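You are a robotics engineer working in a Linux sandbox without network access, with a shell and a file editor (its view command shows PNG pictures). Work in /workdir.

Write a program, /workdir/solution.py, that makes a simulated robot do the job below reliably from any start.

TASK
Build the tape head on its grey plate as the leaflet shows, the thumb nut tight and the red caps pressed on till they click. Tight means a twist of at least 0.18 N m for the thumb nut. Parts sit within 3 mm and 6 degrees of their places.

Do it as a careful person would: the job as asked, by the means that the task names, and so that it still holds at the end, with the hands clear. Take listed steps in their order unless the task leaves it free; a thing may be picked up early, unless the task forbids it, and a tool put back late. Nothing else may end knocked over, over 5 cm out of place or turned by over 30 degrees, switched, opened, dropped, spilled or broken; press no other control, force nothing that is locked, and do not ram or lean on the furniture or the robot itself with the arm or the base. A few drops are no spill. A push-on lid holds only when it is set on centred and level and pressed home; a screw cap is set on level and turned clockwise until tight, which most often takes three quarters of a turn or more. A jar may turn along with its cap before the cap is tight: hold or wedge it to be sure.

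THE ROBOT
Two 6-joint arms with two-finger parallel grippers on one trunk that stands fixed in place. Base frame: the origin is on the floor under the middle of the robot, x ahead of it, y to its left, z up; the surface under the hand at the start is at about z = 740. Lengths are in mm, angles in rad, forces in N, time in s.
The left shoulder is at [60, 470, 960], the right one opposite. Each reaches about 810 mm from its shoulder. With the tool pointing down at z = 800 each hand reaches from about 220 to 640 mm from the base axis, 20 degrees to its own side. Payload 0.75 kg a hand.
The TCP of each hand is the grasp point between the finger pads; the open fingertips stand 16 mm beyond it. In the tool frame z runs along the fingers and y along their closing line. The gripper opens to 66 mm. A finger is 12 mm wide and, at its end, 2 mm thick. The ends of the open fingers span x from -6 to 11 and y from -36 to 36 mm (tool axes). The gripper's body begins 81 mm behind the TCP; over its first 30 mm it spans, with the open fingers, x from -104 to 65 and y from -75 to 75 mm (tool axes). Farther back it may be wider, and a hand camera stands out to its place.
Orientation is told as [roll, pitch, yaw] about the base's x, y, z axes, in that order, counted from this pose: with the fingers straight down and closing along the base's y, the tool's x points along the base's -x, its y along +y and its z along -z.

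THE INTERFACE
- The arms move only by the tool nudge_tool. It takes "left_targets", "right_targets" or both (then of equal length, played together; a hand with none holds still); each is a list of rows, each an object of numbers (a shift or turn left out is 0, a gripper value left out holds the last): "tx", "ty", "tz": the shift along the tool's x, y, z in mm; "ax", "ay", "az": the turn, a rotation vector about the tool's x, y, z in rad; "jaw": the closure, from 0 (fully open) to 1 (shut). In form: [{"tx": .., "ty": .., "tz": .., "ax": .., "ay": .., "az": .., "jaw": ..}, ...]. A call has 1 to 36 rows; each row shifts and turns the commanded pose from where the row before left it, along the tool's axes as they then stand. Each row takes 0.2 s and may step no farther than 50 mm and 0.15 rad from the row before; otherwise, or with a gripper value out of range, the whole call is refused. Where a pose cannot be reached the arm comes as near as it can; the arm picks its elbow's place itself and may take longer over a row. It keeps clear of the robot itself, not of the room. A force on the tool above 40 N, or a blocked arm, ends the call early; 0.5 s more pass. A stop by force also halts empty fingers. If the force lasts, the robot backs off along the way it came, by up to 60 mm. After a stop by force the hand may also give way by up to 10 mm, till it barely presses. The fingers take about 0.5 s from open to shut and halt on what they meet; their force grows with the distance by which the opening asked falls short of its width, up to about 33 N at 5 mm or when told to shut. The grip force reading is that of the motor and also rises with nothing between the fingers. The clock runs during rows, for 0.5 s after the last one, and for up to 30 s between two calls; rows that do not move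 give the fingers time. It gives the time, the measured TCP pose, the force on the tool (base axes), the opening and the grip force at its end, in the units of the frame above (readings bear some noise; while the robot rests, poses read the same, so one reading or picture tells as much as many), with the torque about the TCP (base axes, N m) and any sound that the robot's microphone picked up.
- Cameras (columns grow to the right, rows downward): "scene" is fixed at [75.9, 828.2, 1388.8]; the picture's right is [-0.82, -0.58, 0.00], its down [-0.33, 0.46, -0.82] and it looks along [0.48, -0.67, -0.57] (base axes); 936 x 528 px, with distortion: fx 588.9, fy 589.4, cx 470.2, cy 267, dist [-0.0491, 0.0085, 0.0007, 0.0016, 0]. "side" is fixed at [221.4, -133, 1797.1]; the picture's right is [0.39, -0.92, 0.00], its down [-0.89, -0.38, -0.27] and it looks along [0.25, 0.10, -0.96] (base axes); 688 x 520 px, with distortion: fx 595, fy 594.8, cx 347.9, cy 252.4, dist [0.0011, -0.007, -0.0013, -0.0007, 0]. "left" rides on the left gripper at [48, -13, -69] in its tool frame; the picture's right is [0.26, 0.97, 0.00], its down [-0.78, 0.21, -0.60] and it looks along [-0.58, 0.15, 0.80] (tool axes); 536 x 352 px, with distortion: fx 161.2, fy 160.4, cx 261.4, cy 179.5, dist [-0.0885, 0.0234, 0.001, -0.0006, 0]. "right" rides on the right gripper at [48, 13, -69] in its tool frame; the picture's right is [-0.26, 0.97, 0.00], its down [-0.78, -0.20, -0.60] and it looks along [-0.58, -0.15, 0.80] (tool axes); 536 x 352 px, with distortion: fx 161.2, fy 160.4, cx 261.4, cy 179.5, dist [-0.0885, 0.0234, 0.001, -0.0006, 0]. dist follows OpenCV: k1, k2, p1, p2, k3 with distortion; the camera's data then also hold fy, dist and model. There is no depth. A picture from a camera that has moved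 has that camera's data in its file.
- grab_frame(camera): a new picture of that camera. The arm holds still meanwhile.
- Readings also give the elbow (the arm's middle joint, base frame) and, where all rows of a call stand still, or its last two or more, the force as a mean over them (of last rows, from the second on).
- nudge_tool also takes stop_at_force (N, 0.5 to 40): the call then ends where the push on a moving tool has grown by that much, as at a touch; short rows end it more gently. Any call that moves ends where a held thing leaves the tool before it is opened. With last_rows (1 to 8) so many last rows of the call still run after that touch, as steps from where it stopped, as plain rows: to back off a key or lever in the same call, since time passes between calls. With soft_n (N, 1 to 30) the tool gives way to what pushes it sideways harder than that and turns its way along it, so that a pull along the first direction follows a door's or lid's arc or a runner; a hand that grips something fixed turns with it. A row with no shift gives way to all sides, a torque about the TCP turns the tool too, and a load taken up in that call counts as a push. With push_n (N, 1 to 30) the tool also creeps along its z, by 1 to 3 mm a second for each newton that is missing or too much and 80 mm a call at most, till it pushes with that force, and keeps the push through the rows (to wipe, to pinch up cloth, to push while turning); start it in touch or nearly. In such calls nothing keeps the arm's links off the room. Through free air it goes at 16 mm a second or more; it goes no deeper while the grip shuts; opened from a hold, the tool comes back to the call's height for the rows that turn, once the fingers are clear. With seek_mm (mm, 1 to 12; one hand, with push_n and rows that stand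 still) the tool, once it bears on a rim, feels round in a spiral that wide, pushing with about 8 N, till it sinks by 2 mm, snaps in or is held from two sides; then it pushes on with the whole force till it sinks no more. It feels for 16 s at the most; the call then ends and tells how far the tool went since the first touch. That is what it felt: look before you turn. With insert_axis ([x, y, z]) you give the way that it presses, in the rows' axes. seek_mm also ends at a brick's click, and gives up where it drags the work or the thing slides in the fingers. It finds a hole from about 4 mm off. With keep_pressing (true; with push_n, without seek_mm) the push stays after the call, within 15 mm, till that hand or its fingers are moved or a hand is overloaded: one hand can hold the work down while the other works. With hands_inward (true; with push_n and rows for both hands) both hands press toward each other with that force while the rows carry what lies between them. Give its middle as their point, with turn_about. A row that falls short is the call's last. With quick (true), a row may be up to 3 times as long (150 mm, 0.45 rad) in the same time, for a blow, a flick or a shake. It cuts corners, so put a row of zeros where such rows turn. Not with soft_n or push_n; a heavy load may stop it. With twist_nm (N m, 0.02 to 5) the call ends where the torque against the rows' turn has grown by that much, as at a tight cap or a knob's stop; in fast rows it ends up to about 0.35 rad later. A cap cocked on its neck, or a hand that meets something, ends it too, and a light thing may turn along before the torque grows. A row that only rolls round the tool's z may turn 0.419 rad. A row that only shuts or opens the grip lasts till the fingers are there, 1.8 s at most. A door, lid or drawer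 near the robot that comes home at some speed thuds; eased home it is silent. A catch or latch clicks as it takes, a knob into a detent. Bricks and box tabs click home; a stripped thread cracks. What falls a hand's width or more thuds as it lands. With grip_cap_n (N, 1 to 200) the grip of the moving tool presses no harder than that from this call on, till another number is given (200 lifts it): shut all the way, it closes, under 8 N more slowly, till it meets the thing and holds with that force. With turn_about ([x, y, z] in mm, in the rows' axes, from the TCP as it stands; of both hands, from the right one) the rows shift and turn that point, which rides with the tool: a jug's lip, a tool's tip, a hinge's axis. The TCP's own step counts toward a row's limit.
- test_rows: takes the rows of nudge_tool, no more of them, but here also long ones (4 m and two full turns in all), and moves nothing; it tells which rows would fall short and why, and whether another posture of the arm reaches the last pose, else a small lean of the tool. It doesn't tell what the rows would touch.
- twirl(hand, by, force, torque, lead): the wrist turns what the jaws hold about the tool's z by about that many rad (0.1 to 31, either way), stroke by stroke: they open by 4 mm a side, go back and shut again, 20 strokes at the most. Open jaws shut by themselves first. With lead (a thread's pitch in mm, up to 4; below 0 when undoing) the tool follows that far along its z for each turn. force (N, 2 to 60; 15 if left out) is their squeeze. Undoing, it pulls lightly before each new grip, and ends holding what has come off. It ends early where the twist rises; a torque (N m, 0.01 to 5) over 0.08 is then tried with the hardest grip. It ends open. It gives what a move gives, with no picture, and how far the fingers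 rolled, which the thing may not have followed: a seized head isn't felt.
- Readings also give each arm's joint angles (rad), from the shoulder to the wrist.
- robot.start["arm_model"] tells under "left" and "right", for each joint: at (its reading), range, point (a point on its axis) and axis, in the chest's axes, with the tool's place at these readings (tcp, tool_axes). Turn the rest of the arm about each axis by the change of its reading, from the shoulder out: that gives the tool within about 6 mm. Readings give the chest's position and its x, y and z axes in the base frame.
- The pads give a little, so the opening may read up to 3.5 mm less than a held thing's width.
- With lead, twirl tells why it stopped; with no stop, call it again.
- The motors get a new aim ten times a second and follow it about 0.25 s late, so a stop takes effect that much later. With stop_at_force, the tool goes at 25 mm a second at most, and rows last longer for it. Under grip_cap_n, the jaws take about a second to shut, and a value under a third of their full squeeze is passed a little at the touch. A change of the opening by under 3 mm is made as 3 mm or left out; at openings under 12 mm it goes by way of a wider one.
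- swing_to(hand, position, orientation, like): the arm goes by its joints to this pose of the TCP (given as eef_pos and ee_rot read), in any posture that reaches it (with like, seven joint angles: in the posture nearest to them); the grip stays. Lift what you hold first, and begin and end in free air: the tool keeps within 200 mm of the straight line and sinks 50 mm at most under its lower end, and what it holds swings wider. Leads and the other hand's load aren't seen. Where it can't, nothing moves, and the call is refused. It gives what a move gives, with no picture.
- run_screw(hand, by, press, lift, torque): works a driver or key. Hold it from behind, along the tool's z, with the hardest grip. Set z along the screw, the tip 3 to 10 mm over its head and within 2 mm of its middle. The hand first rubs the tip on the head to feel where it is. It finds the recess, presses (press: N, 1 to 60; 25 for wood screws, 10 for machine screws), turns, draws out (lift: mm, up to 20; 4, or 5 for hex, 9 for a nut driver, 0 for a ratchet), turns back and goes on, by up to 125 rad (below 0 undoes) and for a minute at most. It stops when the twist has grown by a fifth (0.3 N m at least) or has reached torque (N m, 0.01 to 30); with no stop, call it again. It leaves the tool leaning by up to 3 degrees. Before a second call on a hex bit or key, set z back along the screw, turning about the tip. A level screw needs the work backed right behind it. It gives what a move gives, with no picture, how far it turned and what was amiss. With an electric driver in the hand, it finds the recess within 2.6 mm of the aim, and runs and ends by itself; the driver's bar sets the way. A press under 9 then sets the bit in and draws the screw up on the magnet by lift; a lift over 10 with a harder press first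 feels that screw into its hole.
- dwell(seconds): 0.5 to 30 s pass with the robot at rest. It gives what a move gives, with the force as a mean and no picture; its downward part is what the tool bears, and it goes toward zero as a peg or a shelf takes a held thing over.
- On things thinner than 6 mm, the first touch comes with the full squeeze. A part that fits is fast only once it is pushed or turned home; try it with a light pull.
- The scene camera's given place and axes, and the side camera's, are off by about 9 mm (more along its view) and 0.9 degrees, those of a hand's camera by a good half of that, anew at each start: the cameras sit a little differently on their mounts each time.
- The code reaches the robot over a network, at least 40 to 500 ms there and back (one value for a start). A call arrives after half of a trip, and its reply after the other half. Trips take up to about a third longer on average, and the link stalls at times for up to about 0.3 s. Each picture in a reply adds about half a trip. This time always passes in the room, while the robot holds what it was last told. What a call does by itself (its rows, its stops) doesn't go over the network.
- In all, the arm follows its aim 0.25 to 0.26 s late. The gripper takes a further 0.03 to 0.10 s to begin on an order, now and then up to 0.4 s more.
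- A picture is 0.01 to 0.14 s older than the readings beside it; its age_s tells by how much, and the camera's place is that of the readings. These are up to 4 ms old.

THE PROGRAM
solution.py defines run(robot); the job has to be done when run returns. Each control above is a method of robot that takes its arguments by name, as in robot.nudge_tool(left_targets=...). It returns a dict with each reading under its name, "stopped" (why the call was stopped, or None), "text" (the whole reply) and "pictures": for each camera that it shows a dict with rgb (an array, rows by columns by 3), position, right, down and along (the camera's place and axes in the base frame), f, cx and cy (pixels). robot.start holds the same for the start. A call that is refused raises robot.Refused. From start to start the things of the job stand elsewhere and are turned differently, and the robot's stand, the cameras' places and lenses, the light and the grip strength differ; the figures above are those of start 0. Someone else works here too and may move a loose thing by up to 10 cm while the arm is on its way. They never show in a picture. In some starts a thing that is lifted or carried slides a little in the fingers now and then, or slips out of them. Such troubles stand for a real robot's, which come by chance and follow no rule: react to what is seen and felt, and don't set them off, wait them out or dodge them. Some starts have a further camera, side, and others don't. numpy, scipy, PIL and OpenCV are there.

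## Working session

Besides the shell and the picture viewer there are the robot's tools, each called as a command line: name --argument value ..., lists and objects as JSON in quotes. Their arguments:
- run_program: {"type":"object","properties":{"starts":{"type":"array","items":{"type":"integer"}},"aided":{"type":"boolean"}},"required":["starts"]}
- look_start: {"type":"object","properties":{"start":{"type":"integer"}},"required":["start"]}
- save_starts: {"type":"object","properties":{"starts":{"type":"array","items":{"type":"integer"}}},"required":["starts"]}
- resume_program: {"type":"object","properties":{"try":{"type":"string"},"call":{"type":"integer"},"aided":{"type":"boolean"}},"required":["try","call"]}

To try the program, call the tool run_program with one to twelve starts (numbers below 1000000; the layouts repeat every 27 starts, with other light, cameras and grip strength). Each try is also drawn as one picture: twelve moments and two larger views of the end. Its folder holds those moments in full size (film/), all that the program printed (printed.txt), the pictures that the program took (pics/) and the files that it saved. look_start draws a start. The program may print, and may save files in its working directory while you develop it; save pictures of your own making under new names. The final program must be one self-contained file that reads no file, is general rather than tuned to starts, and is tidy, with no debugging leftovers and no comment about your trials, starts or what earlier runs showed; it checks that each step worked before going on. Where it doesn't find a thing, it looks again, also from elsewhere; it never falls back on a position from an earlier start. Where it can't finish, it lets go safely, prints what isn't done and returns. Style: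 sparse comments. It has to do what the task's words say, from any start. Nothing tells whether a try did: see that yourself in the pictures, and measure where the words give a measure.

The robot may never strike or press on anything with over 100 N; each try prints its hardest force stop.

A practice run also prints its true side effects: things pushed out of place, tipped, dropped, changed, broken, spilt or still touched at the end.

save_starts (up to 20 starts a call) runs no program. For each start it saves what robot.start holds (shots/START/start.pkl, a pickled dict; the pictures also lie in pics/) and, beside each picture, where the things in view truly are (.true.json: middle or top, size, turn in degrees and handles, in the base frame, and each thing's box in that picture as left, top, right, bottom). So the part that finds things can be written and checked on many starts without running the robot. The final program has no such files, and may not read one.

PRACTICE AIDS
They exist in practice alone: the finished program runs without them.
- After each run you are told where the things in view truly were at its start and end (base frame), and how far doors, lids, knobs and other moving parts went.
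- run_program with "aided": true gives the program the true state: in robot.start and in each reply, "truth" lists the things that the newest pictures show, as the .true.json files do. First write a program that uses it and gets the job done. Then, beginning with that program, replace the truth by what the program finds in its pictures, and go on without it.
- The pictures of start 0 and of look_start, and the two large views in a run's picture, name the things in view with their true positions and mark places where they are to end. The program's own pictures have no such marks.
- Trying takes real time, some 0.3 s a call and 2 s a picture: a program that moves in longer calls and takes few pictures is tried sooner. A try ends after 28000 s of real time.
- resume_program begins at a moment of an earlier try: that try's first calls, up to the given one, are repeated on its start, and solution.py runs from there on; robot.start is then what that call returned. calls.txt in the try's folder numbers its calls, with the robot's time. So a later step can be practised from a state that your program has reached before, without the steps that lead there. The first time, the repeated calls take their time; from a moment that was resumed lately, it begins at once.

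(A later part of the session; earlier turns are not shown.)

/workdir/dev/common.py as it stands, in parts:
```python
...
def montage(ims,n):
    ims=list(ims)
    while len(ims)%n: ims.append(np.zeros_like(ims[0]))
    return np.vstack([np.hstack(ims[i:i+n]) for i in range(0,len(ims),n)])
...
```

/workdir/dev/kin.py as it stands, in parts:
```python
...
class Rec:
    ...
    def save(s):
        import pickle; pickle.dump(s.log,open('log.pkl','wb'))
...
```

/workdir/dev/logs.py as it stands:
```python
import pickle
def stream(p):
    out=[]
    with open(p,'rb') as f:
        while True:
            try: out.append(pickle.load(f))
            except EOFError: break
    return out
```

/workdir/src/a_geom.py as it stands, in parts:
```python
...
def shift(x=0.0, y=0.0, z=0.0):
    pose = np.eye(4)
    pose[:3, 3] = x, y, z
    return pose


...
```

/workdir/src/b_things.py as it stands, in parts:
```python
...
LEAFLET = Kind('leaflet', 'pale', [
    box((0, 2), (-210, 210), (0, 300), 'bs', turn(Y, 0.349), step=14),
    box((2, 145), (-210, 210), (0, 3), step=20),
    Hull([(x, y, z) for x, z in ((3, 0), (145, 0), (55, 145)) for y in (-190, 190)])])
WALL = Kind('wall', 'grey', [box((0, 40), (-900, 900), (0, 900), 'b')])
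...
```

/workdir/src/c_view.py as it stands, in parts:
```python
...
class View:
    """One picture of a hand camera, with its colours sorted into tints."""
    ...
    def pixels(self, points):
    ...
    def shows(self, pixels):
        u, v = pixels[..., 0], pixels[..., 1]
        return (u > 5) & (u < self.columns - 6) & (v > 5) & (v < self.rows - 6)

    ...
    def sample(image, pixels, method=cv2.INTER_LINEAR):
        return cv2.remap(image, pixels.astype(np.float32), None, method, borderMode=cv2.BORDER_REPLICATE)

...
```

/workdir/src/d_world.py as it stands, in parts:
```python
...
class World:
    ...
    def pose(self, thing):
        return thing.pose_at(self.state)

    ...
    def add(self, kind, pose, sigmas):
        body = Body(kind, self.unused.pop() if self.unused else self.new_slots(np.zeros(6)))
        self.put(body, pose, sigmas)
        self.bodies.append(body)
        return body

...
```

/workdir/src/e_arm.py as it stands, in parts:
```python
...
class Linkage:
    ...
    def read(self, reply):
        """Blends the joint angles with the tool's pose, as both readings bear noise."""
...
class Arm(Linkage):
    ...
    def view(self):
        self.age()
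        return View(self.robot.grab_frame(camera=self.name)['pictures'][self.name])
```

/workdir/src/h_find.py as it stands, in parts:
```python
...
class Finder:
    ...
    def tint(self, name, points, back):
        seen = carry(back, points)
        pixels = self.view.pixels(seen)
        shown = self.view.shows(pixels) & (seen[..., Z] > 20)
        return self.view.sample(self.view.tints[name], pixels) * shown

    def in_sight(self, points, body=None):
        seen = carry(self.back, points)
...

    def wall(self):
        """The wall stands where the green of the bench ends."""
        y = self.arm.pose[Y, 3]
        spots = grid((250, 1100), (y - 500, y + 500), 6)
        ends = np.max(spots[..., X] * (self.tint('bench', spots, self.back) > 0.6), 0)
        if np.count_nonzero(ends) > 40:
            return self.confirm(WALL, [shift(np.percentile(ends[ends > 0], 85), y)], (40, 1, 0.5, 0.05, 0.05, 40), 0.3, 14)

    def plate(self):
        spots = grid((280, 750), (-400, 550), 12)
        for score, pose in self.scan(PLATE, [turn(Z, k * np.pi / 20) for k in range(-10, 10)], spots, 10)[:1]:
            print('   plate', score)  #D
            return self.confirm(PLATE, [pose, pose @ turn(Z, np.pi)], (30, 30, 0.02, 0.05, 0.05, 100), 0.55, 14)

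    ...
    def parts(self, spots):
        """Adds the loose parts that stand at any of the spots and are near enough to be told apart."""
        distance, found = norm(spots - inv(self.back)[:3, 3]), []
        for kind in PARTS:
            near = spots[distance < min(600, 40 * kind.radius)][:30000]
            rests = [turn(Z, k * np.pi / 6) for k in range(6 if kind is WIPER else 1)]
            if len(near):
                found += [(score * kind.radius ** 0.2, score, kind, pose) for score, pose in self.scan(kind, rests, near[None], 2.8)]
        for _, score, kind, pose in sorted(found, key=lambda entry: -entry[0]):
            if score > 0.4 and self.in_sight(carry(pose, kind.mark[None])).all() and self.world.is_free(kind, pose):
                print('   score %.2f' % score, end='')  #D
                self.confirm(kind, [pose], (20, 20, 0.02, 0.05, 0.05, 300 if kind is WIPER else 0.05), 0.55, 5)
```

```bash
cd /workdir; cat dev/harness.py dev/lib.py dev/build.sh dev/expE.py dev/expN3.py dev/expS.py dev/t19.py dev/common.py dev/mo.py; ls runs
```

```text
import pickle, time, os
np.set_printoptions(precision=2,suppress=True,linewidth=190)
NAMES={'brake ring':RING,'reel hub':HUB,'amber tape roll':ROLL,'clamp disc':DISC,'spacer sleeve':SLEEVE,'thumb nut':NUT,'guide roller':GUIDE,'pinch roller':PINCH,'retaining cap':CAP,'felt wiper':WIPER,'tape head plate':PLATE}
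class Rec:
    def __init__(s,robot): s.r=robot; s.start=robot.start; s.Refused=robot.Refused; s.n=globals().get('N0',0); s.f=open('log.pkl','wb'); s.put(('start',{},robot.start)); s.truth=robot.start.get('truth'); s.spent={}
    def put(s,x): pickle.dump(x,s.f); s.f.flush()
    def __getattr__(s,n):
        def f(**k):
            t0=time.time(); r=getattr(s.r,n)(**k); s.spent[n]=round(s.spent.get(n,0)+time.time()-t0,1); s.n+=1; s.put((n,k,r))
            if r.get('truth'): s.truth=r['truth']
            extra=[l for l in r.get('text','').split('\n') if l and not l.startswith(('left_','right_','time_s','chest')) and 'joints allow' not in l]
            if extra and n!='grab_frame': print('   <%d %s>'%(s.n,n),' | '.join(extra)[:400])
            return r
        return f
def draw(view,tracks,k=2):
    im=cv2.resize(np.clip(view.rgb,0,255).astype(np.uint8),None,fx=k,fy=k,interpolation=cv2.INTER_CUBIC)
    for t in tracks.values():
        for u,g in zip(t.pixels,t.good): cv2.circle(im,tuple(np.round((u*k+(k-1)/2)*4).astype(int)),2,(255,0,255) if g else (255,255,0),-1,cv2.LINE_AA,2)
    return im[::-1,::-1]

def spy(J,r):
    W=J.world; learn=W.learn
    def f(v,a,bodies):
        before=a.pose; tr=learn(v,a,bodies); d=as_six(inv(before)@a.pose)
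        print(r.n,'look',a.name,d,' '.join(f'{b.kind.name.split()[-1]}:{t.size:.0f}/{t.match:.2f}' for b,t in tr.items()))
        if a.held: print('     held',W.state[a.held.slots],'w',a.opening,W.pose(a.held)[:3,3]+[0,0,740+a.held.kind.height/2],[(t['centre'],t['tilt']) for t in r.truth or [] if NAMES.get(t['name']) is a.held.kind])
        cv2.imwrite(f'o{r.n:04d}.jpg',draw(v,tr)[...,::-1])
        pickle.dump(dict(n=r.n,hand=a.name,camera=a.camera_at(W.state),tool=a.pose,opening=a.opening,bodies=[(id(b),b.kind.name,W.pose(b),'held' if isinstance(b.parent,Arm) else 'on' if b.parent else 'free') for b in W.bodies]),r.g); r.g.flush()
        return tr
    W.learn=f; r.g=open('poses.pkl','wb')

import io
def _consts(): return {k:v for k,v in globals().items() if isinstance(v,(type,Kind)) and getattr(v,'__module__',None)==Job.__module__ or k=='HAND'}
def dump_job(J,path,extra=None):
    names={id(v):k for k,v in _consts().items()}
    class P(pickle.Pickler):
        def persistent_id(s,o):
            if o is J.robot: return 'robot'
            return names.get(id(o))
    learn=J.world.__dict__.pop('learn',None)
    keep=[(a,a.reply) for a in J.arms]
    for a in J.arms: a.reply={k:v for k,v in a.reply.items() if k!='pictures'}
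    with open(path,'wb') as f: P(f).dump((J,extra))
    for a,x in keep: a.reply=x
    if learn: J.world.learn=learn
def load_job(path,robot):
    C=_consts()
    class U(pickle.Unpickler):
        def persistent_load(s,k): return robot if k=='robot' else C[k]
    return U(open(path,'rb')).load()

def checkpoints(J,r):
    fill=Job.fill
    def f(s,site):
        dump_job(J,f'job{r.n}.pkl'); print('CHECKPOINT',r.n,site.kind.name,'t',J.arms[0].reply['time_s'],J.arms[1].reply['time_s'])
        return fill(s,site)
    Job.fill=f
import glob,sys,os
os.environ.setdefault('OPENBLAS_NUM_THREADS','1')
exec(compile(''.join(open(f).read() for f in sorted(glob.glob('/workdir/src/[a-y]_*.py'))+['/workdir/dev/harness.py']),'src','exec'))
import common as C
from logs import stream
#!/bin/sh
cd /workdir
if [ -n "$1" ]; then cat src/[a-y]_*.py dev/harness.py dev/$1.py > solution.py; else cat src/[a-z]_*.py | grep -v '#D$' > solution.py; fi
python3 -m py_compile solution.py
def run(robot):
    r=Rec(robot); J=Job(r); W=J.world; L,R=J.arms; spy(J,r)
    for a in (L,R): W.learn(View(r.start['pictures'][a.name]),a,[a.jaws])
    for t in r.start['truth']:
        if t['name'] in NAMES:
            k=NAMES[t['name']]; yaw=np.radians(t['yaw']) if k is WIPER else 0
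            b=W.add(k,shift(*t['centre'][:2])@turn(Z,yaw),np.array([2,2,.02,.05,.05,20 if k in(WIPER,PLATE) else .05]))
            if k is PLATE: J.plate=b
        elif t['name']=='leaflet' and 0<t['centre'][1]<250:
            W.add(LEAFLET,shift(*t['centre'][:2])@turn(Z,np.radians(t['yaw']+90))@shift(-72.5),np.array([4,4,.5,.05,10,20]))
    c=W.pose(J.plate)[:3,3]; W.add(WALL,shift(c[0]+248),np.array([4,1,.5,.05,.05,10])); checkpoints(J,r); J.front=c[0]-180
    for a in (L,R): a.swing(a.joints_for(J.home(a)))
    for a,ps in ((R,(((330,-260,200),.3,.3),((c[0]-110,c[1]-150,140),.6,.3),((c[0]-60,c[1]-300,130),.3,.3))),(L,(((330,260,200),-.5,.3),((c[0]-90,c[1]+90,150),-.5,.3),((c[0]-90,c[1]+20,140),0,0)))):
        J.use(a)
        for p in ps: J.travel(a,stance(*p)); J.look(a)
    for s in J.sites: J.fill(s)
    J.travel(J.active,J.home(J.active))
N0=246
def run(robot):
    r=Rec(robot); J,_=load_job('/workdir/runs/009_start1/job246.pkl',r); W=J.world; L,R=J.arms; spy(J,r)
    L.take(r.start); c=W.pose(J.plate)[:3,3]
    W.add(WALL,shift(c[0]+248),np.array([4,1,.5,.05,.05,10])); checkpoints(J,r)
    site=J.sites[5]; L.held=part=[b for b in W.bodies if b.kind is NUT][0]
    J.screw_down(L,site)
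    J.release(L,Grasp(L,NUT,0,1),J.place_of(site),(0.2, 0.2, 2, 3, 3, 0.05), J.plate, rise=32); site.part=part
    for s in J.sites[6:]: J.fill(s)
    J.travel(J.active,J.home(J.active))
def run(robot):
    r=Rec(robot); J=Job(r); W=J.world; L,R=J.arms
    c=[t['centre'] for t in r.start['truth'] if t['name']=='tape head plate']
    cx=c[0][0] if c else 435
    for a in (L,R): a.swing(a.joints_for(J.home(a)))
    for a,ps in ((L,(((290,130,200),0,.45),((cx-150,150,130),-.2,.3),((cx-130,380,130),0,.2),((cx+30,430,130),0,.4))),
                 (R,(((290,-60,200),.35,.45),((cx-150,-60,130),.3,.3),((cx-140,-240,130),.2,.3),((cx+20,-260,130),.2,.4)))):
        J.use(a)
        for p in ps: J.travel(a,stance(*p)); a.view()
    print(r.spent)
from lib import *
import io,contextlib
class Still:
    def __init__(s,start): s.start=start
def replay(s,verbose=False):
    L=stream(f'/workdir/runs/014_start{s}/log.pkl'); J=Job(Still(L[0][2])); W=J.world; T={}
    for n,k,r in L:
        for t in r.get('truth') or []: T[t['name'],tuple(np.round(np.array(t['centre'])/9))]=t
    T=[t for t in T.values() if t['name'] in NAMES]
    for a in J.arms: W.learn(View(L[0][2]['pictures'][a.name]),a,[a.jaws])
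    ims=[]; hist=[]; tt=time.time()
    for n,k,r in L[1:]:
        if n!='grab_frame':
            for a in J.arms: a.take(r)
            continue
        a=J.arms[k['camera']=='right']; a.age(); v=View(r['pictures'][a.name]); F=Finder(W,a,v)
        tr=W.learn(v,a,W.bodies)
        if verbose: print('look',a.name,' '.join(f'{b.kind.name.split()[-1]}:{t.size:.0f}/{t.match:.2f}' for b,t in tr.items()))
        have=lambda kind:[b for b in W.bodies if b.kind is kind]
        if not have(PLATE): J.plate=F.plate()
        if not have(LEAFLET): F.leaflet()
        if not have(WALL): F.wall()
        if J.plate and have(WALL):
            c=W.pose(J.plate)[:3,3]
            F.parts(grid((200,W.pose(have(WALL)[0])[0,3]),(c[1]-560,c[1]+560),3).reshape(-1,3))
        hist.append(len(W.bodies))
        if verbose: ims.append(draw(v,W.fit(v,a,W.bodies)[2],1.5))
    if verbose: C.save('a',C.montage(ims,2))
    return J,T,hist,time.time()-tt
def judge(s,verbose=False):
    with contextlib.redirect_stdout(sys.stdout if verbose else io.StringIO()): J,T,hist,tt=replay(s,verbose)
    W=J.world; out=[]
    if not J.plate: print(s,'NO PLATE'); return
    P=W.pose(J.plate); used=set(); errs=[]
    tp=[t for t in T if t['name']=='tape head plate']
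    off=np.r_[P[:2,3]-tp[0]['centre'][:2]] if tp else np.zeros(2)
    for t in T:
        c=[(norm(W.pose(b)[:2,3]-t['centre'][:2]-off),i) for i,b in enumerate(W.bodies) if b.kind is NAMES[t['name']]]
        if c and min(c)[0]<20: used.add(min(c)[1]); errs.append(min(c)[0])
        else: out.append(f"MISS {t['name']}{t['centre'][:2]}")
    for i,b in enumerate(W.bodies):
        if b.kind in PARTS and i not in used: out.append(f'FALSE {b.kind.name}{W.pose(b)[:2,3]}')
    f=lambda k:[(inv(P)@W.pose(b))[:3,3].round().tolist()+[round(heading_of(W.pose(b)),2)] for b in W.bodies if b.kind is k]
    print(s,'%.0fs'%tt,hist,'off',off,'yaw %.2f'%heading_of(P),'err %.1f'%max(errs),'L',f(LEAFLET),'W',f(WALL),' '.join(out),flush=True)
if __name__=='__main__':
    for s in eval(sys.argv[1]): judge(s,len(sys.argv)>2)
import json,pickle,numpy as np
def truth(s):
    out={}
    for c in ['scene','side','left','right']:
        try: T=json.load(open(f'/workdir/shots/{s}/pics/000_{c}.true.json'))['things']
        except FileNotFoundError: continue
        for t in T:
            out[(t['name'],tuple(t['centre']))]=t
    return list(out.values())
def start(s): return pickle.load(open(f'/workdir/shots/{s}/start.pkl','rb'))
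import cv2
def project(pic,P):
    P=np.asarray(P,float); d=P-np.asarray(pic['position'])
    x=d@np.asarray(pic['right']); y=d@np.asarray(pic['down']); z=d@np.asarray(pic['along'])
    x=x/z;y=y/z; r2=x*x+y*y; k1,k2,p1,p2,k3=pic['dist']
    k=1+k1*r2+k2*r2*r2+k3*r2**3
    return np.stack([pic['f']*(x*k+2*p1*x*y+p2*(r2+2*x*x))+pic['cx'],pic['fy']*(y*k+p1*(r2+2*y*y)+2*p2*x*y)+pic['cy']],-1)
def ortho(pic,o,u,v,w,h):
    jj,ii=np.meshgrid(np.arange(w),np.arange(h))
    P=np.asarray(o,float)+jj[...,None]*np.asarray(u,float)+ii[...,None]*np.asarray(v,float)
    m=project(pic,P).astype(np.float32)
    return cv2.remap(pic['rgb'],m[...,0],m[...,1],cv2.INTER_CUBIC)
def save(n,im): cv2.imwrite('/workdir/v/'+n+'.png',im[...,::-1])
def montage(ims,n):
    ims=list(ims)
    while len(ims)%n: ims.append(np.zeros_like(ims[0]))
    return np.vstack([np.hstack(ims[i:i+n]) for i in range(0,len(ims),n)])
def load(path):
    p=json.load(open(path+'.json')); p={k:(np.array(v) if isinstance(v,list) else v) for k,v in p.items()}
    p['rgb']=cv2.imread(path+'.png')[...,::-1].copy(); return p
def shots(run):
    L=pickle.load(open(f'/workdir/runs/{run}/log.pkl','rb')); out=[]; last=None
    for n,k,r in L:
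        if 'time_s' in r: last=r
        if n=='grab_frame':
            h=k['camera']; p=dict(r['pictures'][h]); p['hand']=h; p['read']=last; p['truth']=r.get('truth'); out.append(p)
    return out
def virt(p,target,size,mmpp):
    "view of the picture looking straight at target, upright, mmpp at the target's distance"
    t=np.array(target,float); d=t-p['position']; d/=np.linalg.norm(d)
    u=np.cross(d,[0,0,1.]); u/=np.linalg.norm(u); v=np.cross(d,u)
    return ortho(p,t-(u+v)*size*mmpp/2,u*mmpp,v*mmpp,size,size)
import sys,cv2,numpy as np
from common import *
run=sys.argv[1]; ims=[cv2.imread(f'/workdir/runs/{run}/o{int(k):04d}.jpg')[100:660,260:800,::-1] for k in sys.argv[2:]]
save('a',montage(ims,3))
002_start1
004_start1
005_start1
005_start2
006_start1
006_start13
006_start8
007_start1
007_start2
007_start3
008_start1
008_start3
009_start1
009_start3
010_start1
011_start1
012_start1
013_start1
014_start0
014_start1
014_start11
014_start14
014_start17
014_start2
014_start20
014_start22
014_start24
014_start26
014_start5
014_start6
```

View /workdir/start0/pics/000_scene.png

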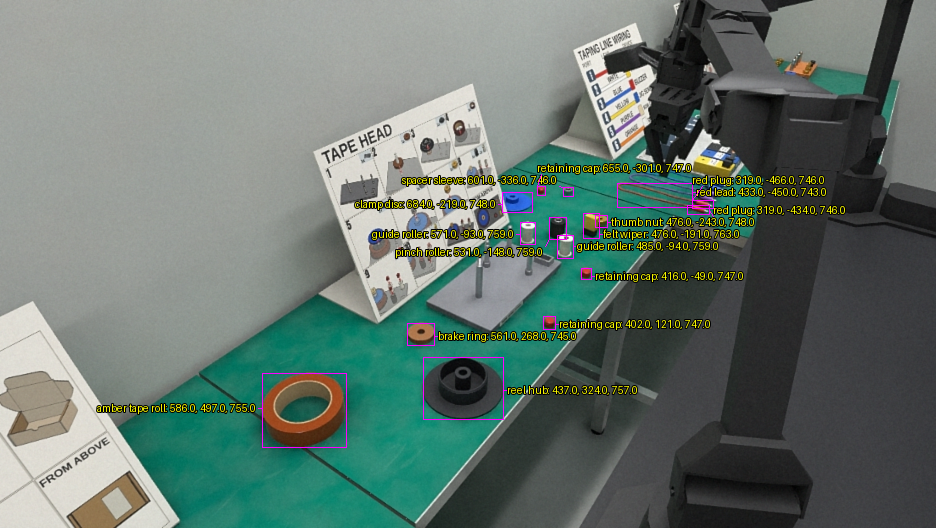

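```bash
cd /workdir/dev; sed -i 's/\[:30000\]//' ../src/h_find.py; time python3 t19.py '[1]' v
```

```text
look left 
   plate 0.6796131
   try plate [448.  68.   0.] 141 0.85
   try plate [448.  68.   0.] 138 0.76
   leaflet 0.648254
   try leaflet [530.  80.   0.] 51 0.94
   try wall [646.   135.08   0.  ] 3 0.00
look left plate:137/0.76 leaflet:49/0.85
   try wall [556.   157.27   0.  ] 4 0.12
look left plate:42/0.64 leaflet:49/0.79
   try wall [670.   381.41   0.  ] 7 0.68
look left plate:24/0.35 leaflet:27/0.95
   try wall [676.   431.02   0.  ] 9 0.58Traceback (most recent call last):
  File "/workdir/dev/t19.py", line 46, in <module>
    for s in eval(sys.argv[1]): judge(s,len(sys.argv)>2)
                                ~~~~~^^^^^^^^^^^^^^^^^^^
  File "/workdir/dev/t19.py", line 31, in judge
    with contextlib.redirect_stdout(sys.stdout if verbose else io.StringIO()): J,T,hist,tt=replay(s,verbose)
                                                                                           ~~~~~~^^^^^^^^^^^
  File "/workdir/dev/t19.py", line 25, in replay
    F.parts(grid((200,W.pose(have(WALL)[0])[0,3]),(c[1]-560,c[1]+560),3).reshape(-1,3))
    ~~~~~~~^^^^^^^^^^^^^^^^^^^^^^^^^^^^^^^^^^^^^^^^^^^^^^^^^^^^^^^^^^^^^^^^^^^^^^^^^^^^
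  File "src", line 923, in parts
  File "src", line 862, in scan
  File "src", line 834, in tint
  File "src", line 293, in sample
cv2.error: OpenCV(4.12.0) /io/opencv/modules/imgproc/src/imgwarp.cpp:1713: error: (-215:Assertion failed) dst.cols < SHRT_MAX && dst.rows < SHRT_MAX && src.cols < SHRT_MAX && src.rows < SHRT_MAX in function 'remap'


real	0m3.285s
user	0m3.139s
sys	0m0.099s
```

```bash
cd /workdir; python3 - <<'E'
import re
p='src/h_find.py'; s=open(p).read()
s=s.replace("""        pixels = self.view.pixels(seen)
        shown = self.view.shows(pixels) & (seen[..., Z] > 20)
        return self.view.sample(self.view.tints[name], pixels) * shown
""","""        pixels = self.view.pixels(seen)
        shown = self.view.shows(pixels) & (seen[..., Z] > 20)
        u, v = np.moveaxis(np.rint(pixels * shown[..., None]).astype(int), -1, 0)
        return self.view.tints[name][v, u] * shown
""")
a=s.index("    def wall(self):"); b=s.index("    def plate(self):")
s=s[:a]+s[b:]
s=s.replace("near[None]","near")
open(p,'w').write(s)
p='dev/t19.py'; s=open(p).read()
s=s.replace("        if not have(WALL): F.wall()\n","        if have(LEAFLET) and not have(WALL): W.add(WALL,shift(*(W.pose(have(LEAFLET)[0])@shift(155))[:2,3]),(12,1,.5,.05,.05,15))\n")
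s=s.replace("(c[1]-560,c[1]+560)","(c[1]-470,c[1]+470)")
open(p,'w').write(s)
E
cd dev; time python3 t19.py '[1]' v
```

```text
look left 
   plate 0.67958367
   try plate [448.  68.   0.] 141 0.85
   try plate [448.  68.   0.] 138 0.76
   leaflet 0.6639474
   try leaflet [530.  80.   0.] 51 0.94
   score 0.88   try clamp disc [ 542.   -285.69    0.  ] 54 0.88
   score 0.77   try reel hub [329.   326.31   0.  ] 70 0.78
   score 0.88   try felt wiper [ 404.   -138.69    0.  ] 58 0.70
   score 0.65   try brake ring [413.   446.31   0.  ] 32 0.76
   score 0.60   try spacer sleeve [236.   419.31   0.  ] 16 0.21
   score 0.50   try spacer sleeve [242.   434.31   0.  ] 12 0.40
look left plate:137/0.79 leaflet:49/0.83 hub:88/0.88 wiper:11/0.11 ring:42/0.88
   score 0.68   try spacer sleeve [239. 346.   0.] 18 0.23
   score 0.50   try spacer sleeve [245. 358.   0.] 7 0.82
   score 0.49   try spacer sleeve [239. -11.   0.] 17 0.41
   score 0.44   try pinch roller [236.  97.   0.] 61 0.00
   score 0.43   try pinch roller [236. 115.   0.] 66 0.00
   score 0.42   try pinch roller [236. 133.   0.] 59 0.00
look left plate:42/0.65 leaflet:48/0.93 wall:7/0.68 hub:98/0.97 ring:43/0.96
   score 0.84   try tape roll [581.   397.03   0.  ] 51 0.85
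   score 0.64   try spacer sleeve [200.   517.03   0.  ] 22 0.27
   score 0.58   try spacer sleeve [242.   517.03   0.  ] 25 0.50
   score 0.48   try pinch roller [233.   490.03   0.  ] 88 0.19
   score 0.41   try pinch roller [242.   433.03   0.  ] 78 0.08
   score 0.40   try guide roller [239.   490.03   0.  ] 60 0.23
look left plate:25/0.00 leaflet:26/0.55 wall:4/1.00 ring:82/0.96 roll:73/0.85
look right plate:152/0.90 leaflet:38/0.98 wall:8/0.86 disc:36/0.98 hub:73/0.82 wiper:47/0.72 ring:30/0.87
   score 0.98   try guide roller [ 296.  -174.5    0. ] 53 0.97
   score 0.98   try guide roller [ 377.  -297.5    0. ] 54 0.93
   score 0.95   try spacer sleeve [ 410.  -252.5    0. ] 12 1.00
   score 0.79   try thumb nut [ 635.  -294.5    0. ] 8 0.71
   score 0.87   try red cap [ 395.  -198.5    0. ] 24 0.84
   score 0.71   try spacer sleeve [242.  281.5   0. ] 12 0.16
   score 0.64   try spacer sleeve [242.  173.5   0. ] 15 0.27
   score 0.50   try guide roller [239.  230.5   0. ] 39 0.16
   score 0.41   try guide roller [239.  212.5   0. ] 40 0.14
look right plate:151/0.81 leaflet:51/0.87 wall:5/0.92 disc:17/0.93 hub:27/0.95 wiper:29/0.52 roller:58/0.99 roller:54/0.83 sleeve:11/1.00 cap:24/0.76
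   score 0.78   try spacer sleeve [242.   203.94   0.  ] 12 0.49
   score 0.73   try red cap [ 494.   -117.06    0.  ] 17 0.89
   score 0.54   try spacer sleeve [242.    71.94   0.  ] 27 0.26
   score 0.51   try spacer sleeve [242.    32.94   0.  ] 33 0.16
   score 0.43   try felt wiper [ 239.   -117.06    0.  ] 65 0.17
   score 0.42   try guide roller [242.    20.94   0.  ] 60 0.04
   score 0.42   try felt wiper [ 242.   -147.06    0.  ] 65 0.03
   score 0.41   try pinch roller [236.     2.94   0.  ] 73 0.01
look right plate:45/0.71 leaflet:53/0.86 wall:6/0.71 disc:33/0.96 wiper:4/0.42 roller:53/0.88 roller:37/0.97 sleeve:11/0.96 cap:23/0.79 cap:17/0.77
   score 0.68   try spacer sleeve [ 563.   -158.72    0.  ] 6 0.34
   score 0.50   try felt wiper [ 248.   -329.72    0.  ] 100 0.00
   score 0.49   try pinch roller [ 647.   -206.72    0.  ] 26 0.72
   score 0.48   try felt wiper [ 245.   -299.72    0.  ] 44 0.00
   score 0.47   try felt wiper [ 245.   -314.72    0.  ] 44 0.00
   score 0.41   try spacer sleeve [245.   -98.72   0.  ] 22 0.11
   score 0.41   try spacer sleeve [245.   -68.72   0.  ] 14 0.34
look right plate:102/0.62 leaflet:52/0.64 wall:12/0.74 disc:62/0.90 wiper:46/0.71 sleeve:30/0.80 cap:31/0.87 roller:37/0.81
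   score 0.95   try thumb nut [ 635.   -290.37    0.  ] 11 1.00
   score 0.75   try red cap [ 551.   -161.37    0.  ] 15 0.90
1 9s [7, 7, 8, 8, 12, 13, 14, 16] off [-1.18 -0.36] yaw 0.01 err 3.3 L [[101.0, -0.0, 1.0, np.float64(0.01)]] W [[247.0, -1.0, -0.0, np.float64(0.0)]] 
real	0m9.084s
user	0m8.981s
sys	0m0.051s
```

```bash
cd /workdir/dev; sed -i 's/round(heading_of(W.pose(b)),2)/round(float(heading_of(W.pose(b))),2)/' t19.py; (python3 t19.py '[0,2,5,6,11,14]' > /tmp/a.txt 2>&1 &  python3 t19.py '[17,20,22,24,26]' > /tmp/b.txt 2>&1; wait); cat /tmp/a.txt /tmp/b.txt
```

```text
0 13s [0, 0, 0, 0, 11, 14, 14, 16] off [-9.73 18.31] yaw 0.03 err 10.7 L [[108.0, -2.0, -0.0, -0.0]] W [[259.0, 15.0, -0.0, -0.0]] MISS brake ring[561.0, 268.0] MISS amber tape roll[586.0, 497.0] FALSE spacer sleeve[322.4  286.21] FALSE spacer sleeve[ 339.98 -342.84]
2 NO PLATE
5 7s [1, 1, 1, 5, 15, 16, 17, 17] off [ 2.76 -0.84] yaw -0.00 err 2.6 L [[96.0, 15.0, 0.0, 0.03]] W [[247.0, 34.0, -0.0, -0.01]] MISS spacer sleeve[563.0, -191.0] FALSE thumb nut[ 567.87 -197.16] FALSE spacer sleeve[246.69 189.45]
6 7s [1, 1, 1, 4, 14, 16, 16, 16] off [3.48 0.91] yaw 0.00 err 2.0 L [[246.0, 457.0, 0.0, 0.02]] W [[397.0, 466.0, 0.0, 0.0]] MISS brake ring[312.0, 493.0] FALSE spacer sleeve[337.15 237.94]
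11 13s [0, 2, 2, 2, 2, 2, 2, 8] off [32.92 13.36] yaw -0.05 err 19.3 L [[123.0, -8.0, -2.0, -0.06]] W [[261.0, -2.0, -0.0, -0.01]] MISS brake ring[411.0, 214.0] MISS reel hub[492.0, 365.0] MISS amber tape roll[666.0, 417.0] MISS clamp disc[633.0, -227.0] MISS spacer sleeve[557.0, -103.0] MISS pinch roller[397.0, 11.0] MISS guide roller[416.0, -294.0] MISS felt wiper[494.0, -320.0] MISS retaining cap[710.0, -167.0] MISS retaining cap[636.0, -339.0] FALSE felt wiper[ 510.33 -321.01] FALSE guide roller[ 431.31 -292.58]
14 9s [10, 10, 10, 10, 13, 14, 15, 16] off [3.35 2.7 ] yaw -0.00 err 1.6 L [[102.0, 123.0, 0.0, 0.0]] W [[249.0, 151.0, -0.0, -0.01]] MISS amber tape roll[609.0, 423.0] FALSE spacer sleeve[334.22 158.03]
17 8s [2, 8, 8, 10, 15, 15, 16, 17] off [5.61 1.52] yaw -0.01 err 4.1 L [[107.0, 7.0, -1.0, -0.0]] W [[247.0, 53.0, -0.0, -0.01]] FALSE spacer sleeve[ 245.97 -133.24]
20 NO PLATE
22 5s [1, 1, 1, 1, 1, 1, 1, 6] off [-2.47  0.55] yaw 0.01 err 2.7 L [[246.0, -240.0, -0.0, -0.01]] W [[402.0, -242.0, 0.0, -0.0]] MISS brake ring[395.0, 449.0] MISS reel hub[404.0, 306.0] MISS amber tape roll[635.0, 434.0] MISS spacer sleeve[366.0, -232.0] MISS pinch roller[505.0, -239.0] MISS felt wiper[429.0, -127.0] MISS thumb nut[429.0, -276.0] MISS retaining cap[360.0, 44.0] MISS retaining cap[482.0, -292.0] MISS retaining cap[378.0, -121.0]
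24 6s [1, 1, 1, 4, 13, 14, 15, 15] off [4.4  4.76] yaw 0.01 err 5.0 L [[97.0, 217.0, 1.0, 0.0]] W [[251.0, 206.0, -0.0, 0.0]] MISS amber tape roll[628.0, 538.0]
26 6s [1, 1, 1, 5, 14, 14, 14, 15] off [ 4.08 -3.09] yaw -0.00 err 5.8 L [[101.0, -10.0, 1.0, 0.0]] W [[250.0, -2.0, -0.0, -0.01]] MISS brake ring[401.0, 560.0] MISS spacer sleeve[609.0, -170.0] FALSE thumb nut[ 444.71 -133.87]
```

```bash
cd /workdir/dev; for s in 0 2 20 22 11; do echo == $s; python3 t19.py "[$s]" v | grep -v "score" | head -40; cp ../v/a.png ../v/s$s.png; done
```

```text
== 0
look left 
   plate 0.48583758
   try plate [352. 308.   0.] 201 0.10
   try plate [352. 308.   0.] 206 0.07
   leaflet 0.505058
   try leaflet [470. 130.   0.] 46 0.21
look left 
   plate 0.4882394
   try plate [292. 188.   0.] 180 0.31
   try plate [292. 188.   0.] 217 0.20
   leaflet 0.5658947
   try leaflet [640.  90.   0.] 39 0.24
look left 
   plate 0.51590735
   try plate [292. 404.   0.] 206 0.42
   try plate [292. 404.   0.] 212 0.44
   leaflet 0.41399026
   try leaflet [670. 400.   0.] 41 0.06
look left 
   leaflet 0.3989579
   try leaflet [610. 350.   0.] 65 0.16
look right 
   plate 0.45455253
   try plate [520. 104.   0.] 101 0.78
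   try plate [520. 104.   0.] 98 0.63
   leaflet 0.55251044
   try leaflet [660. 120.   0.] 75 0.90
look right plate:112/0.80 leaflet:34/0.90 wall:2/1.00 roller:30/0.91 cap:21/0.85 roller:19/0.79 roller:34/0.85
look right leaflet:45/0.90 wall:6/0.90 nut:12/0.84 roller:25/0.80 wiper:41/0.73 roller:33/0.84 disc:26/0.83 sleeve:18/0.17
look right plate:36/0.38 leaflet:27/0.98 wall:6/1.00 nut:28/0.93 roller:60/0.93 roller:5/1.00 wiper:75/0.65 roller:34/0.92 disc:35/0.94
0 14s [0, 0, 0, 0, 11, 14, 14, 16] off [-9.73 18.31] yaw 0.03 err 10.7 L [[108.0, -2.0, -0.0, -0.0]] W [[259.0, 15.0, -0.0, -0.0]] MISS brake ring[561.0, 268.0] MISS amber tape roll[586.0, 497.0] FALSE spacer sleeve[322.4  286.21] FALSE spacer sleeve[ 339.98 -342.84]
== 2
look left 
   plate 0.4214644
   try plate [364.  -4.   0.] 171 0.02
   try plate [364.  -4.   0.] 132 0.04
   leaflet 0.6122558
   try leaflet [840.  80.   0.] 35 0.07
look left 
   plate 0.46283713
   try plate [352. 404.   0.] 184 0.07
   try plate [352. 404.   0.] 237 0.03
   leaflet 0.75584644
   try leaflet [770.  60.   0.] 37 0.21
look left 
   plate 0.4875959
   try plate [328. 488.   0.] 191 0.01
   try plate [328. 488.   0.] 189 0.03
   leaflet 0.5185511
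   try leaflet [710. 440.   0.] 61 0.07
look left 
   plate 0.24539302
   try plate [616. 452.   0.] 148 0.01
   try plate [616. 452.   0.] 124 0.02
   leaflet 0.8467262
   try leaflet [830. 510.   0.] 59 0.00
look right 
   plate 0.4092764
   try plate [ 340. -124.    0.] 232 0.06
   try plate [ 340. -124.    0.] 183 0.06
   leaflet 0.4803667
   try leaflet [480. 140.   0.] 70 0.35
look right leaflet:75/0.14 wall:6/0.32
   plate 0.3913033
   try plate [304. -28.   0.] 187 0.03
   try plate [304. -28.   0.] 182 0.27
look right leaflet:20/0.17 wall:7/0.17
   plate 0.4077622
   try plate [ 328. -124.    0.] 300 0.02
   try plate [ 328. -124.    0.] 270 0.06
look right leaflet:20/0.00 wall:15/0.08
2 NO PLATE
== 20
look left 
   plate 0.3790606
   try plate [352. 320.   0.] 185 0.05
   try plate [352. 320.   0.] 190 0.05
   leaflet 0.5018243
   try leaflet [400. 130.   0.] 65 0.18
look left 
   plate 0.39121437
   try plate [292. 176.   0.] 219 0.03
   try plate [292. 176.   0.] 272 0.06
   leaflet 0.55594164
   try leaflet [640. 190.   0.] 58 0.08
look left 
   plate 0.3341638
   try plate [376. 344.   0.] 214 0.09
   try plate [376. 344.   0.] 188 0.02
   leaflet 0.59044755
   try leaflet [590. 470.   0.] 54 0.07
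look left 
   leaflet 0.3952738
   try leaflet [640. 410.   0.] 55 0.10
look right 
   plate 0.38318893
   try plate [556. 116.   0.] 81 0.45
   try plate [556. 116.   0.] 103 0.39
   leaflet 0.55871904
   try leaflet [640. 160.   0.] 59 0.69
look right leaflet:49/0.68 wall:3/0.00
   plate 0.454411
   try plate [ 304. -100.    0.] 266 0.06
   try plate [ 304. -100.    0.] 256 0.05
look right leaflet:19/0.00 wall:6/0.00
   plate 0.39321887
   try plate [ 316. -208.    0.] 223 0.17
   try plate [ 316. -208.    0.] 241 0.19
look right leaflet:19/0.11 wall:6/0.17
20 NO PLATE
== 22
look left 
   plate 0.4868872
   try plate [472.  92.   0.] 126 0.70
   try plate [472.  92.   0.] 109 0.66
   leaflet 0.48821777
   try leaflet [410. 180.   0.] 37 0.03
look left plate:134/0.59
   leaflet 0.3456844
   try leaflet [420. 180.   0.] 45 0.00
look left plate:40/0.71
   leaflet 0.4323963
   try leaflet [630. 450.   0.] 36 0.15
look left plate:38/0.52
   leaflet 0.45530263
   try leaflet [700. 540.   0.] 56 0.08
look right plate:131/0.49
   leaflet 0.4683274
   try leaflet [420. 110.   0.] 60 0.28
look right plate:121/0.53
   leaflet 0.3570333
   try leaflet [510. 100.   0.] 86 0.21
look right plate:35/0.60
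   leaflet 0.25788438
   try leaflet [ 570. -290.    0.] 54 0.18
look right plate:61/0.46
   leaflet 0.60030663
   try leaflet [ 740. -160.    0.] 49 0.39
22 5s [1, 1, 1, 1, 1, 1, 1, 6] off [-2.47  0.55] yaw 0.01 err 2.7 L [[246.0, -240.0, -0.0, -0.01]] W [[402.0, -242.0, 0.0, -0.0]] MISS brake ring[395.0, 449.0] MISS reel hub[404.0, 306.0] MISS amber tape roll[635.0, 434.0] MISS spacer sleeve[366.0, -232.0] MISS pinch roller[505.0, -239.0] MISS felt wiper[429.0, -127.0] MISS thumb nut[429.0, -276.0] MISS retaining cap[360.0, 44.0] MISS retaining cap[482.0, -292.0] MISS retaining cap[378.0, -121.0]
== 11
look left 
   plate 0.52034926
   try plate [316. 428.   0.] 176 0.13
   try plate [316. 428.   0.] 170 0.24
   leaflet 0.6764398
   try leaflet [780. 110.   0.] 50 0.09
look left 
   plate 0.4911473
   try plate [292. 188.   0.] 262 0.15
   try plate [292. 188.   0.] 331 0.14
   leaflet 0.703352
   try leaflet [690.  80.   0.] 41 0.72
look left leaflet:51/0.00 wall:6/0.36
   plate 0.47464117
   try plate [292. 416.   0.] 208 0.33
   try plate [292. 416.   0.] 221 0.27
look left leaflet:28/0.13 wall:6/0.00
look right leaflet:49/0.58 wall:7/0.09
   plate 0.46138498
   try plate [316. 200.   0.] 145 0.17
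   try plate [316. 200.   0.] 165 0.19
look right leaflet:46/0.07
   plate 0.40358013
   try plate [ 304. -124.    0.] 199 0.22
   try plate [ 304. -124.    0.] 174 0.26
look right leaflet:37/0.92 wall:4/0.81
   plate 0.47842646
   try plate [ 316. -244.    0.] 189 0.41
   try plate [ 316. -244.    0.] 184 0.42
look right leaflet:22/0.00 wall:5/0.67
   plate 0.27243853
   try plate [592.  92.   0.] 52 0.70
   try plate [592.  92.   0.] 53 0.80
11 13s [0, 2, 2, 2, 2, 2, 2, 8] off [32.92 13.36] yaw -0.05 err 19.3 L [[123.0, -8.0, -2.0, -0.06]] W [[261.0, -2.0, -0.0, -0.01]] MISS brake ring[411.0, 214.0] MISS reel hub[492.0, 365.0] MISS amber tape roll[666.0, 417.0] MISS clamp disc[633.0, -227.0] MISS spacer sleeve[557.0, -103.0] MISS pinch roller[397.0, 11.0] MISS guide roller[416.0, -294.0] MISS felt wiper[494.0, -320.0] MISS retaining cap[710.0, -167.0] MISS retaining cap[636.0, -339.0] FALSE felt wiper[ 510.33 -321.01] FALSE guide roller[ 431.31 -292.58]
```

```bash
cd /workdir/dev; cat > t20.py <<'E'
from lib import *
ims=[]
for s in eval(sys.argv[1]):
    L=stream(f'/workdir/runs/014_start{s}/log.pkl'); ps=[r['pictures'][k['camera']] for n,k,r in L if n=='grab_frame']
    p=ps[int(sys.argv[2])]; v=View(p)
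    ims.append(p['rgb'][::-1,::-1]); t=v.tints
    ims.append((np.dstack([t['pale'],t['bench'],t['grey']])*255).astype(np.uint8)[::-1,::-1])
C.save('a',C.montage(ims,4))
E
python3 t20.py '[0,2,20,22,11,5,6,24]' 0
```

```text
(no output)
```

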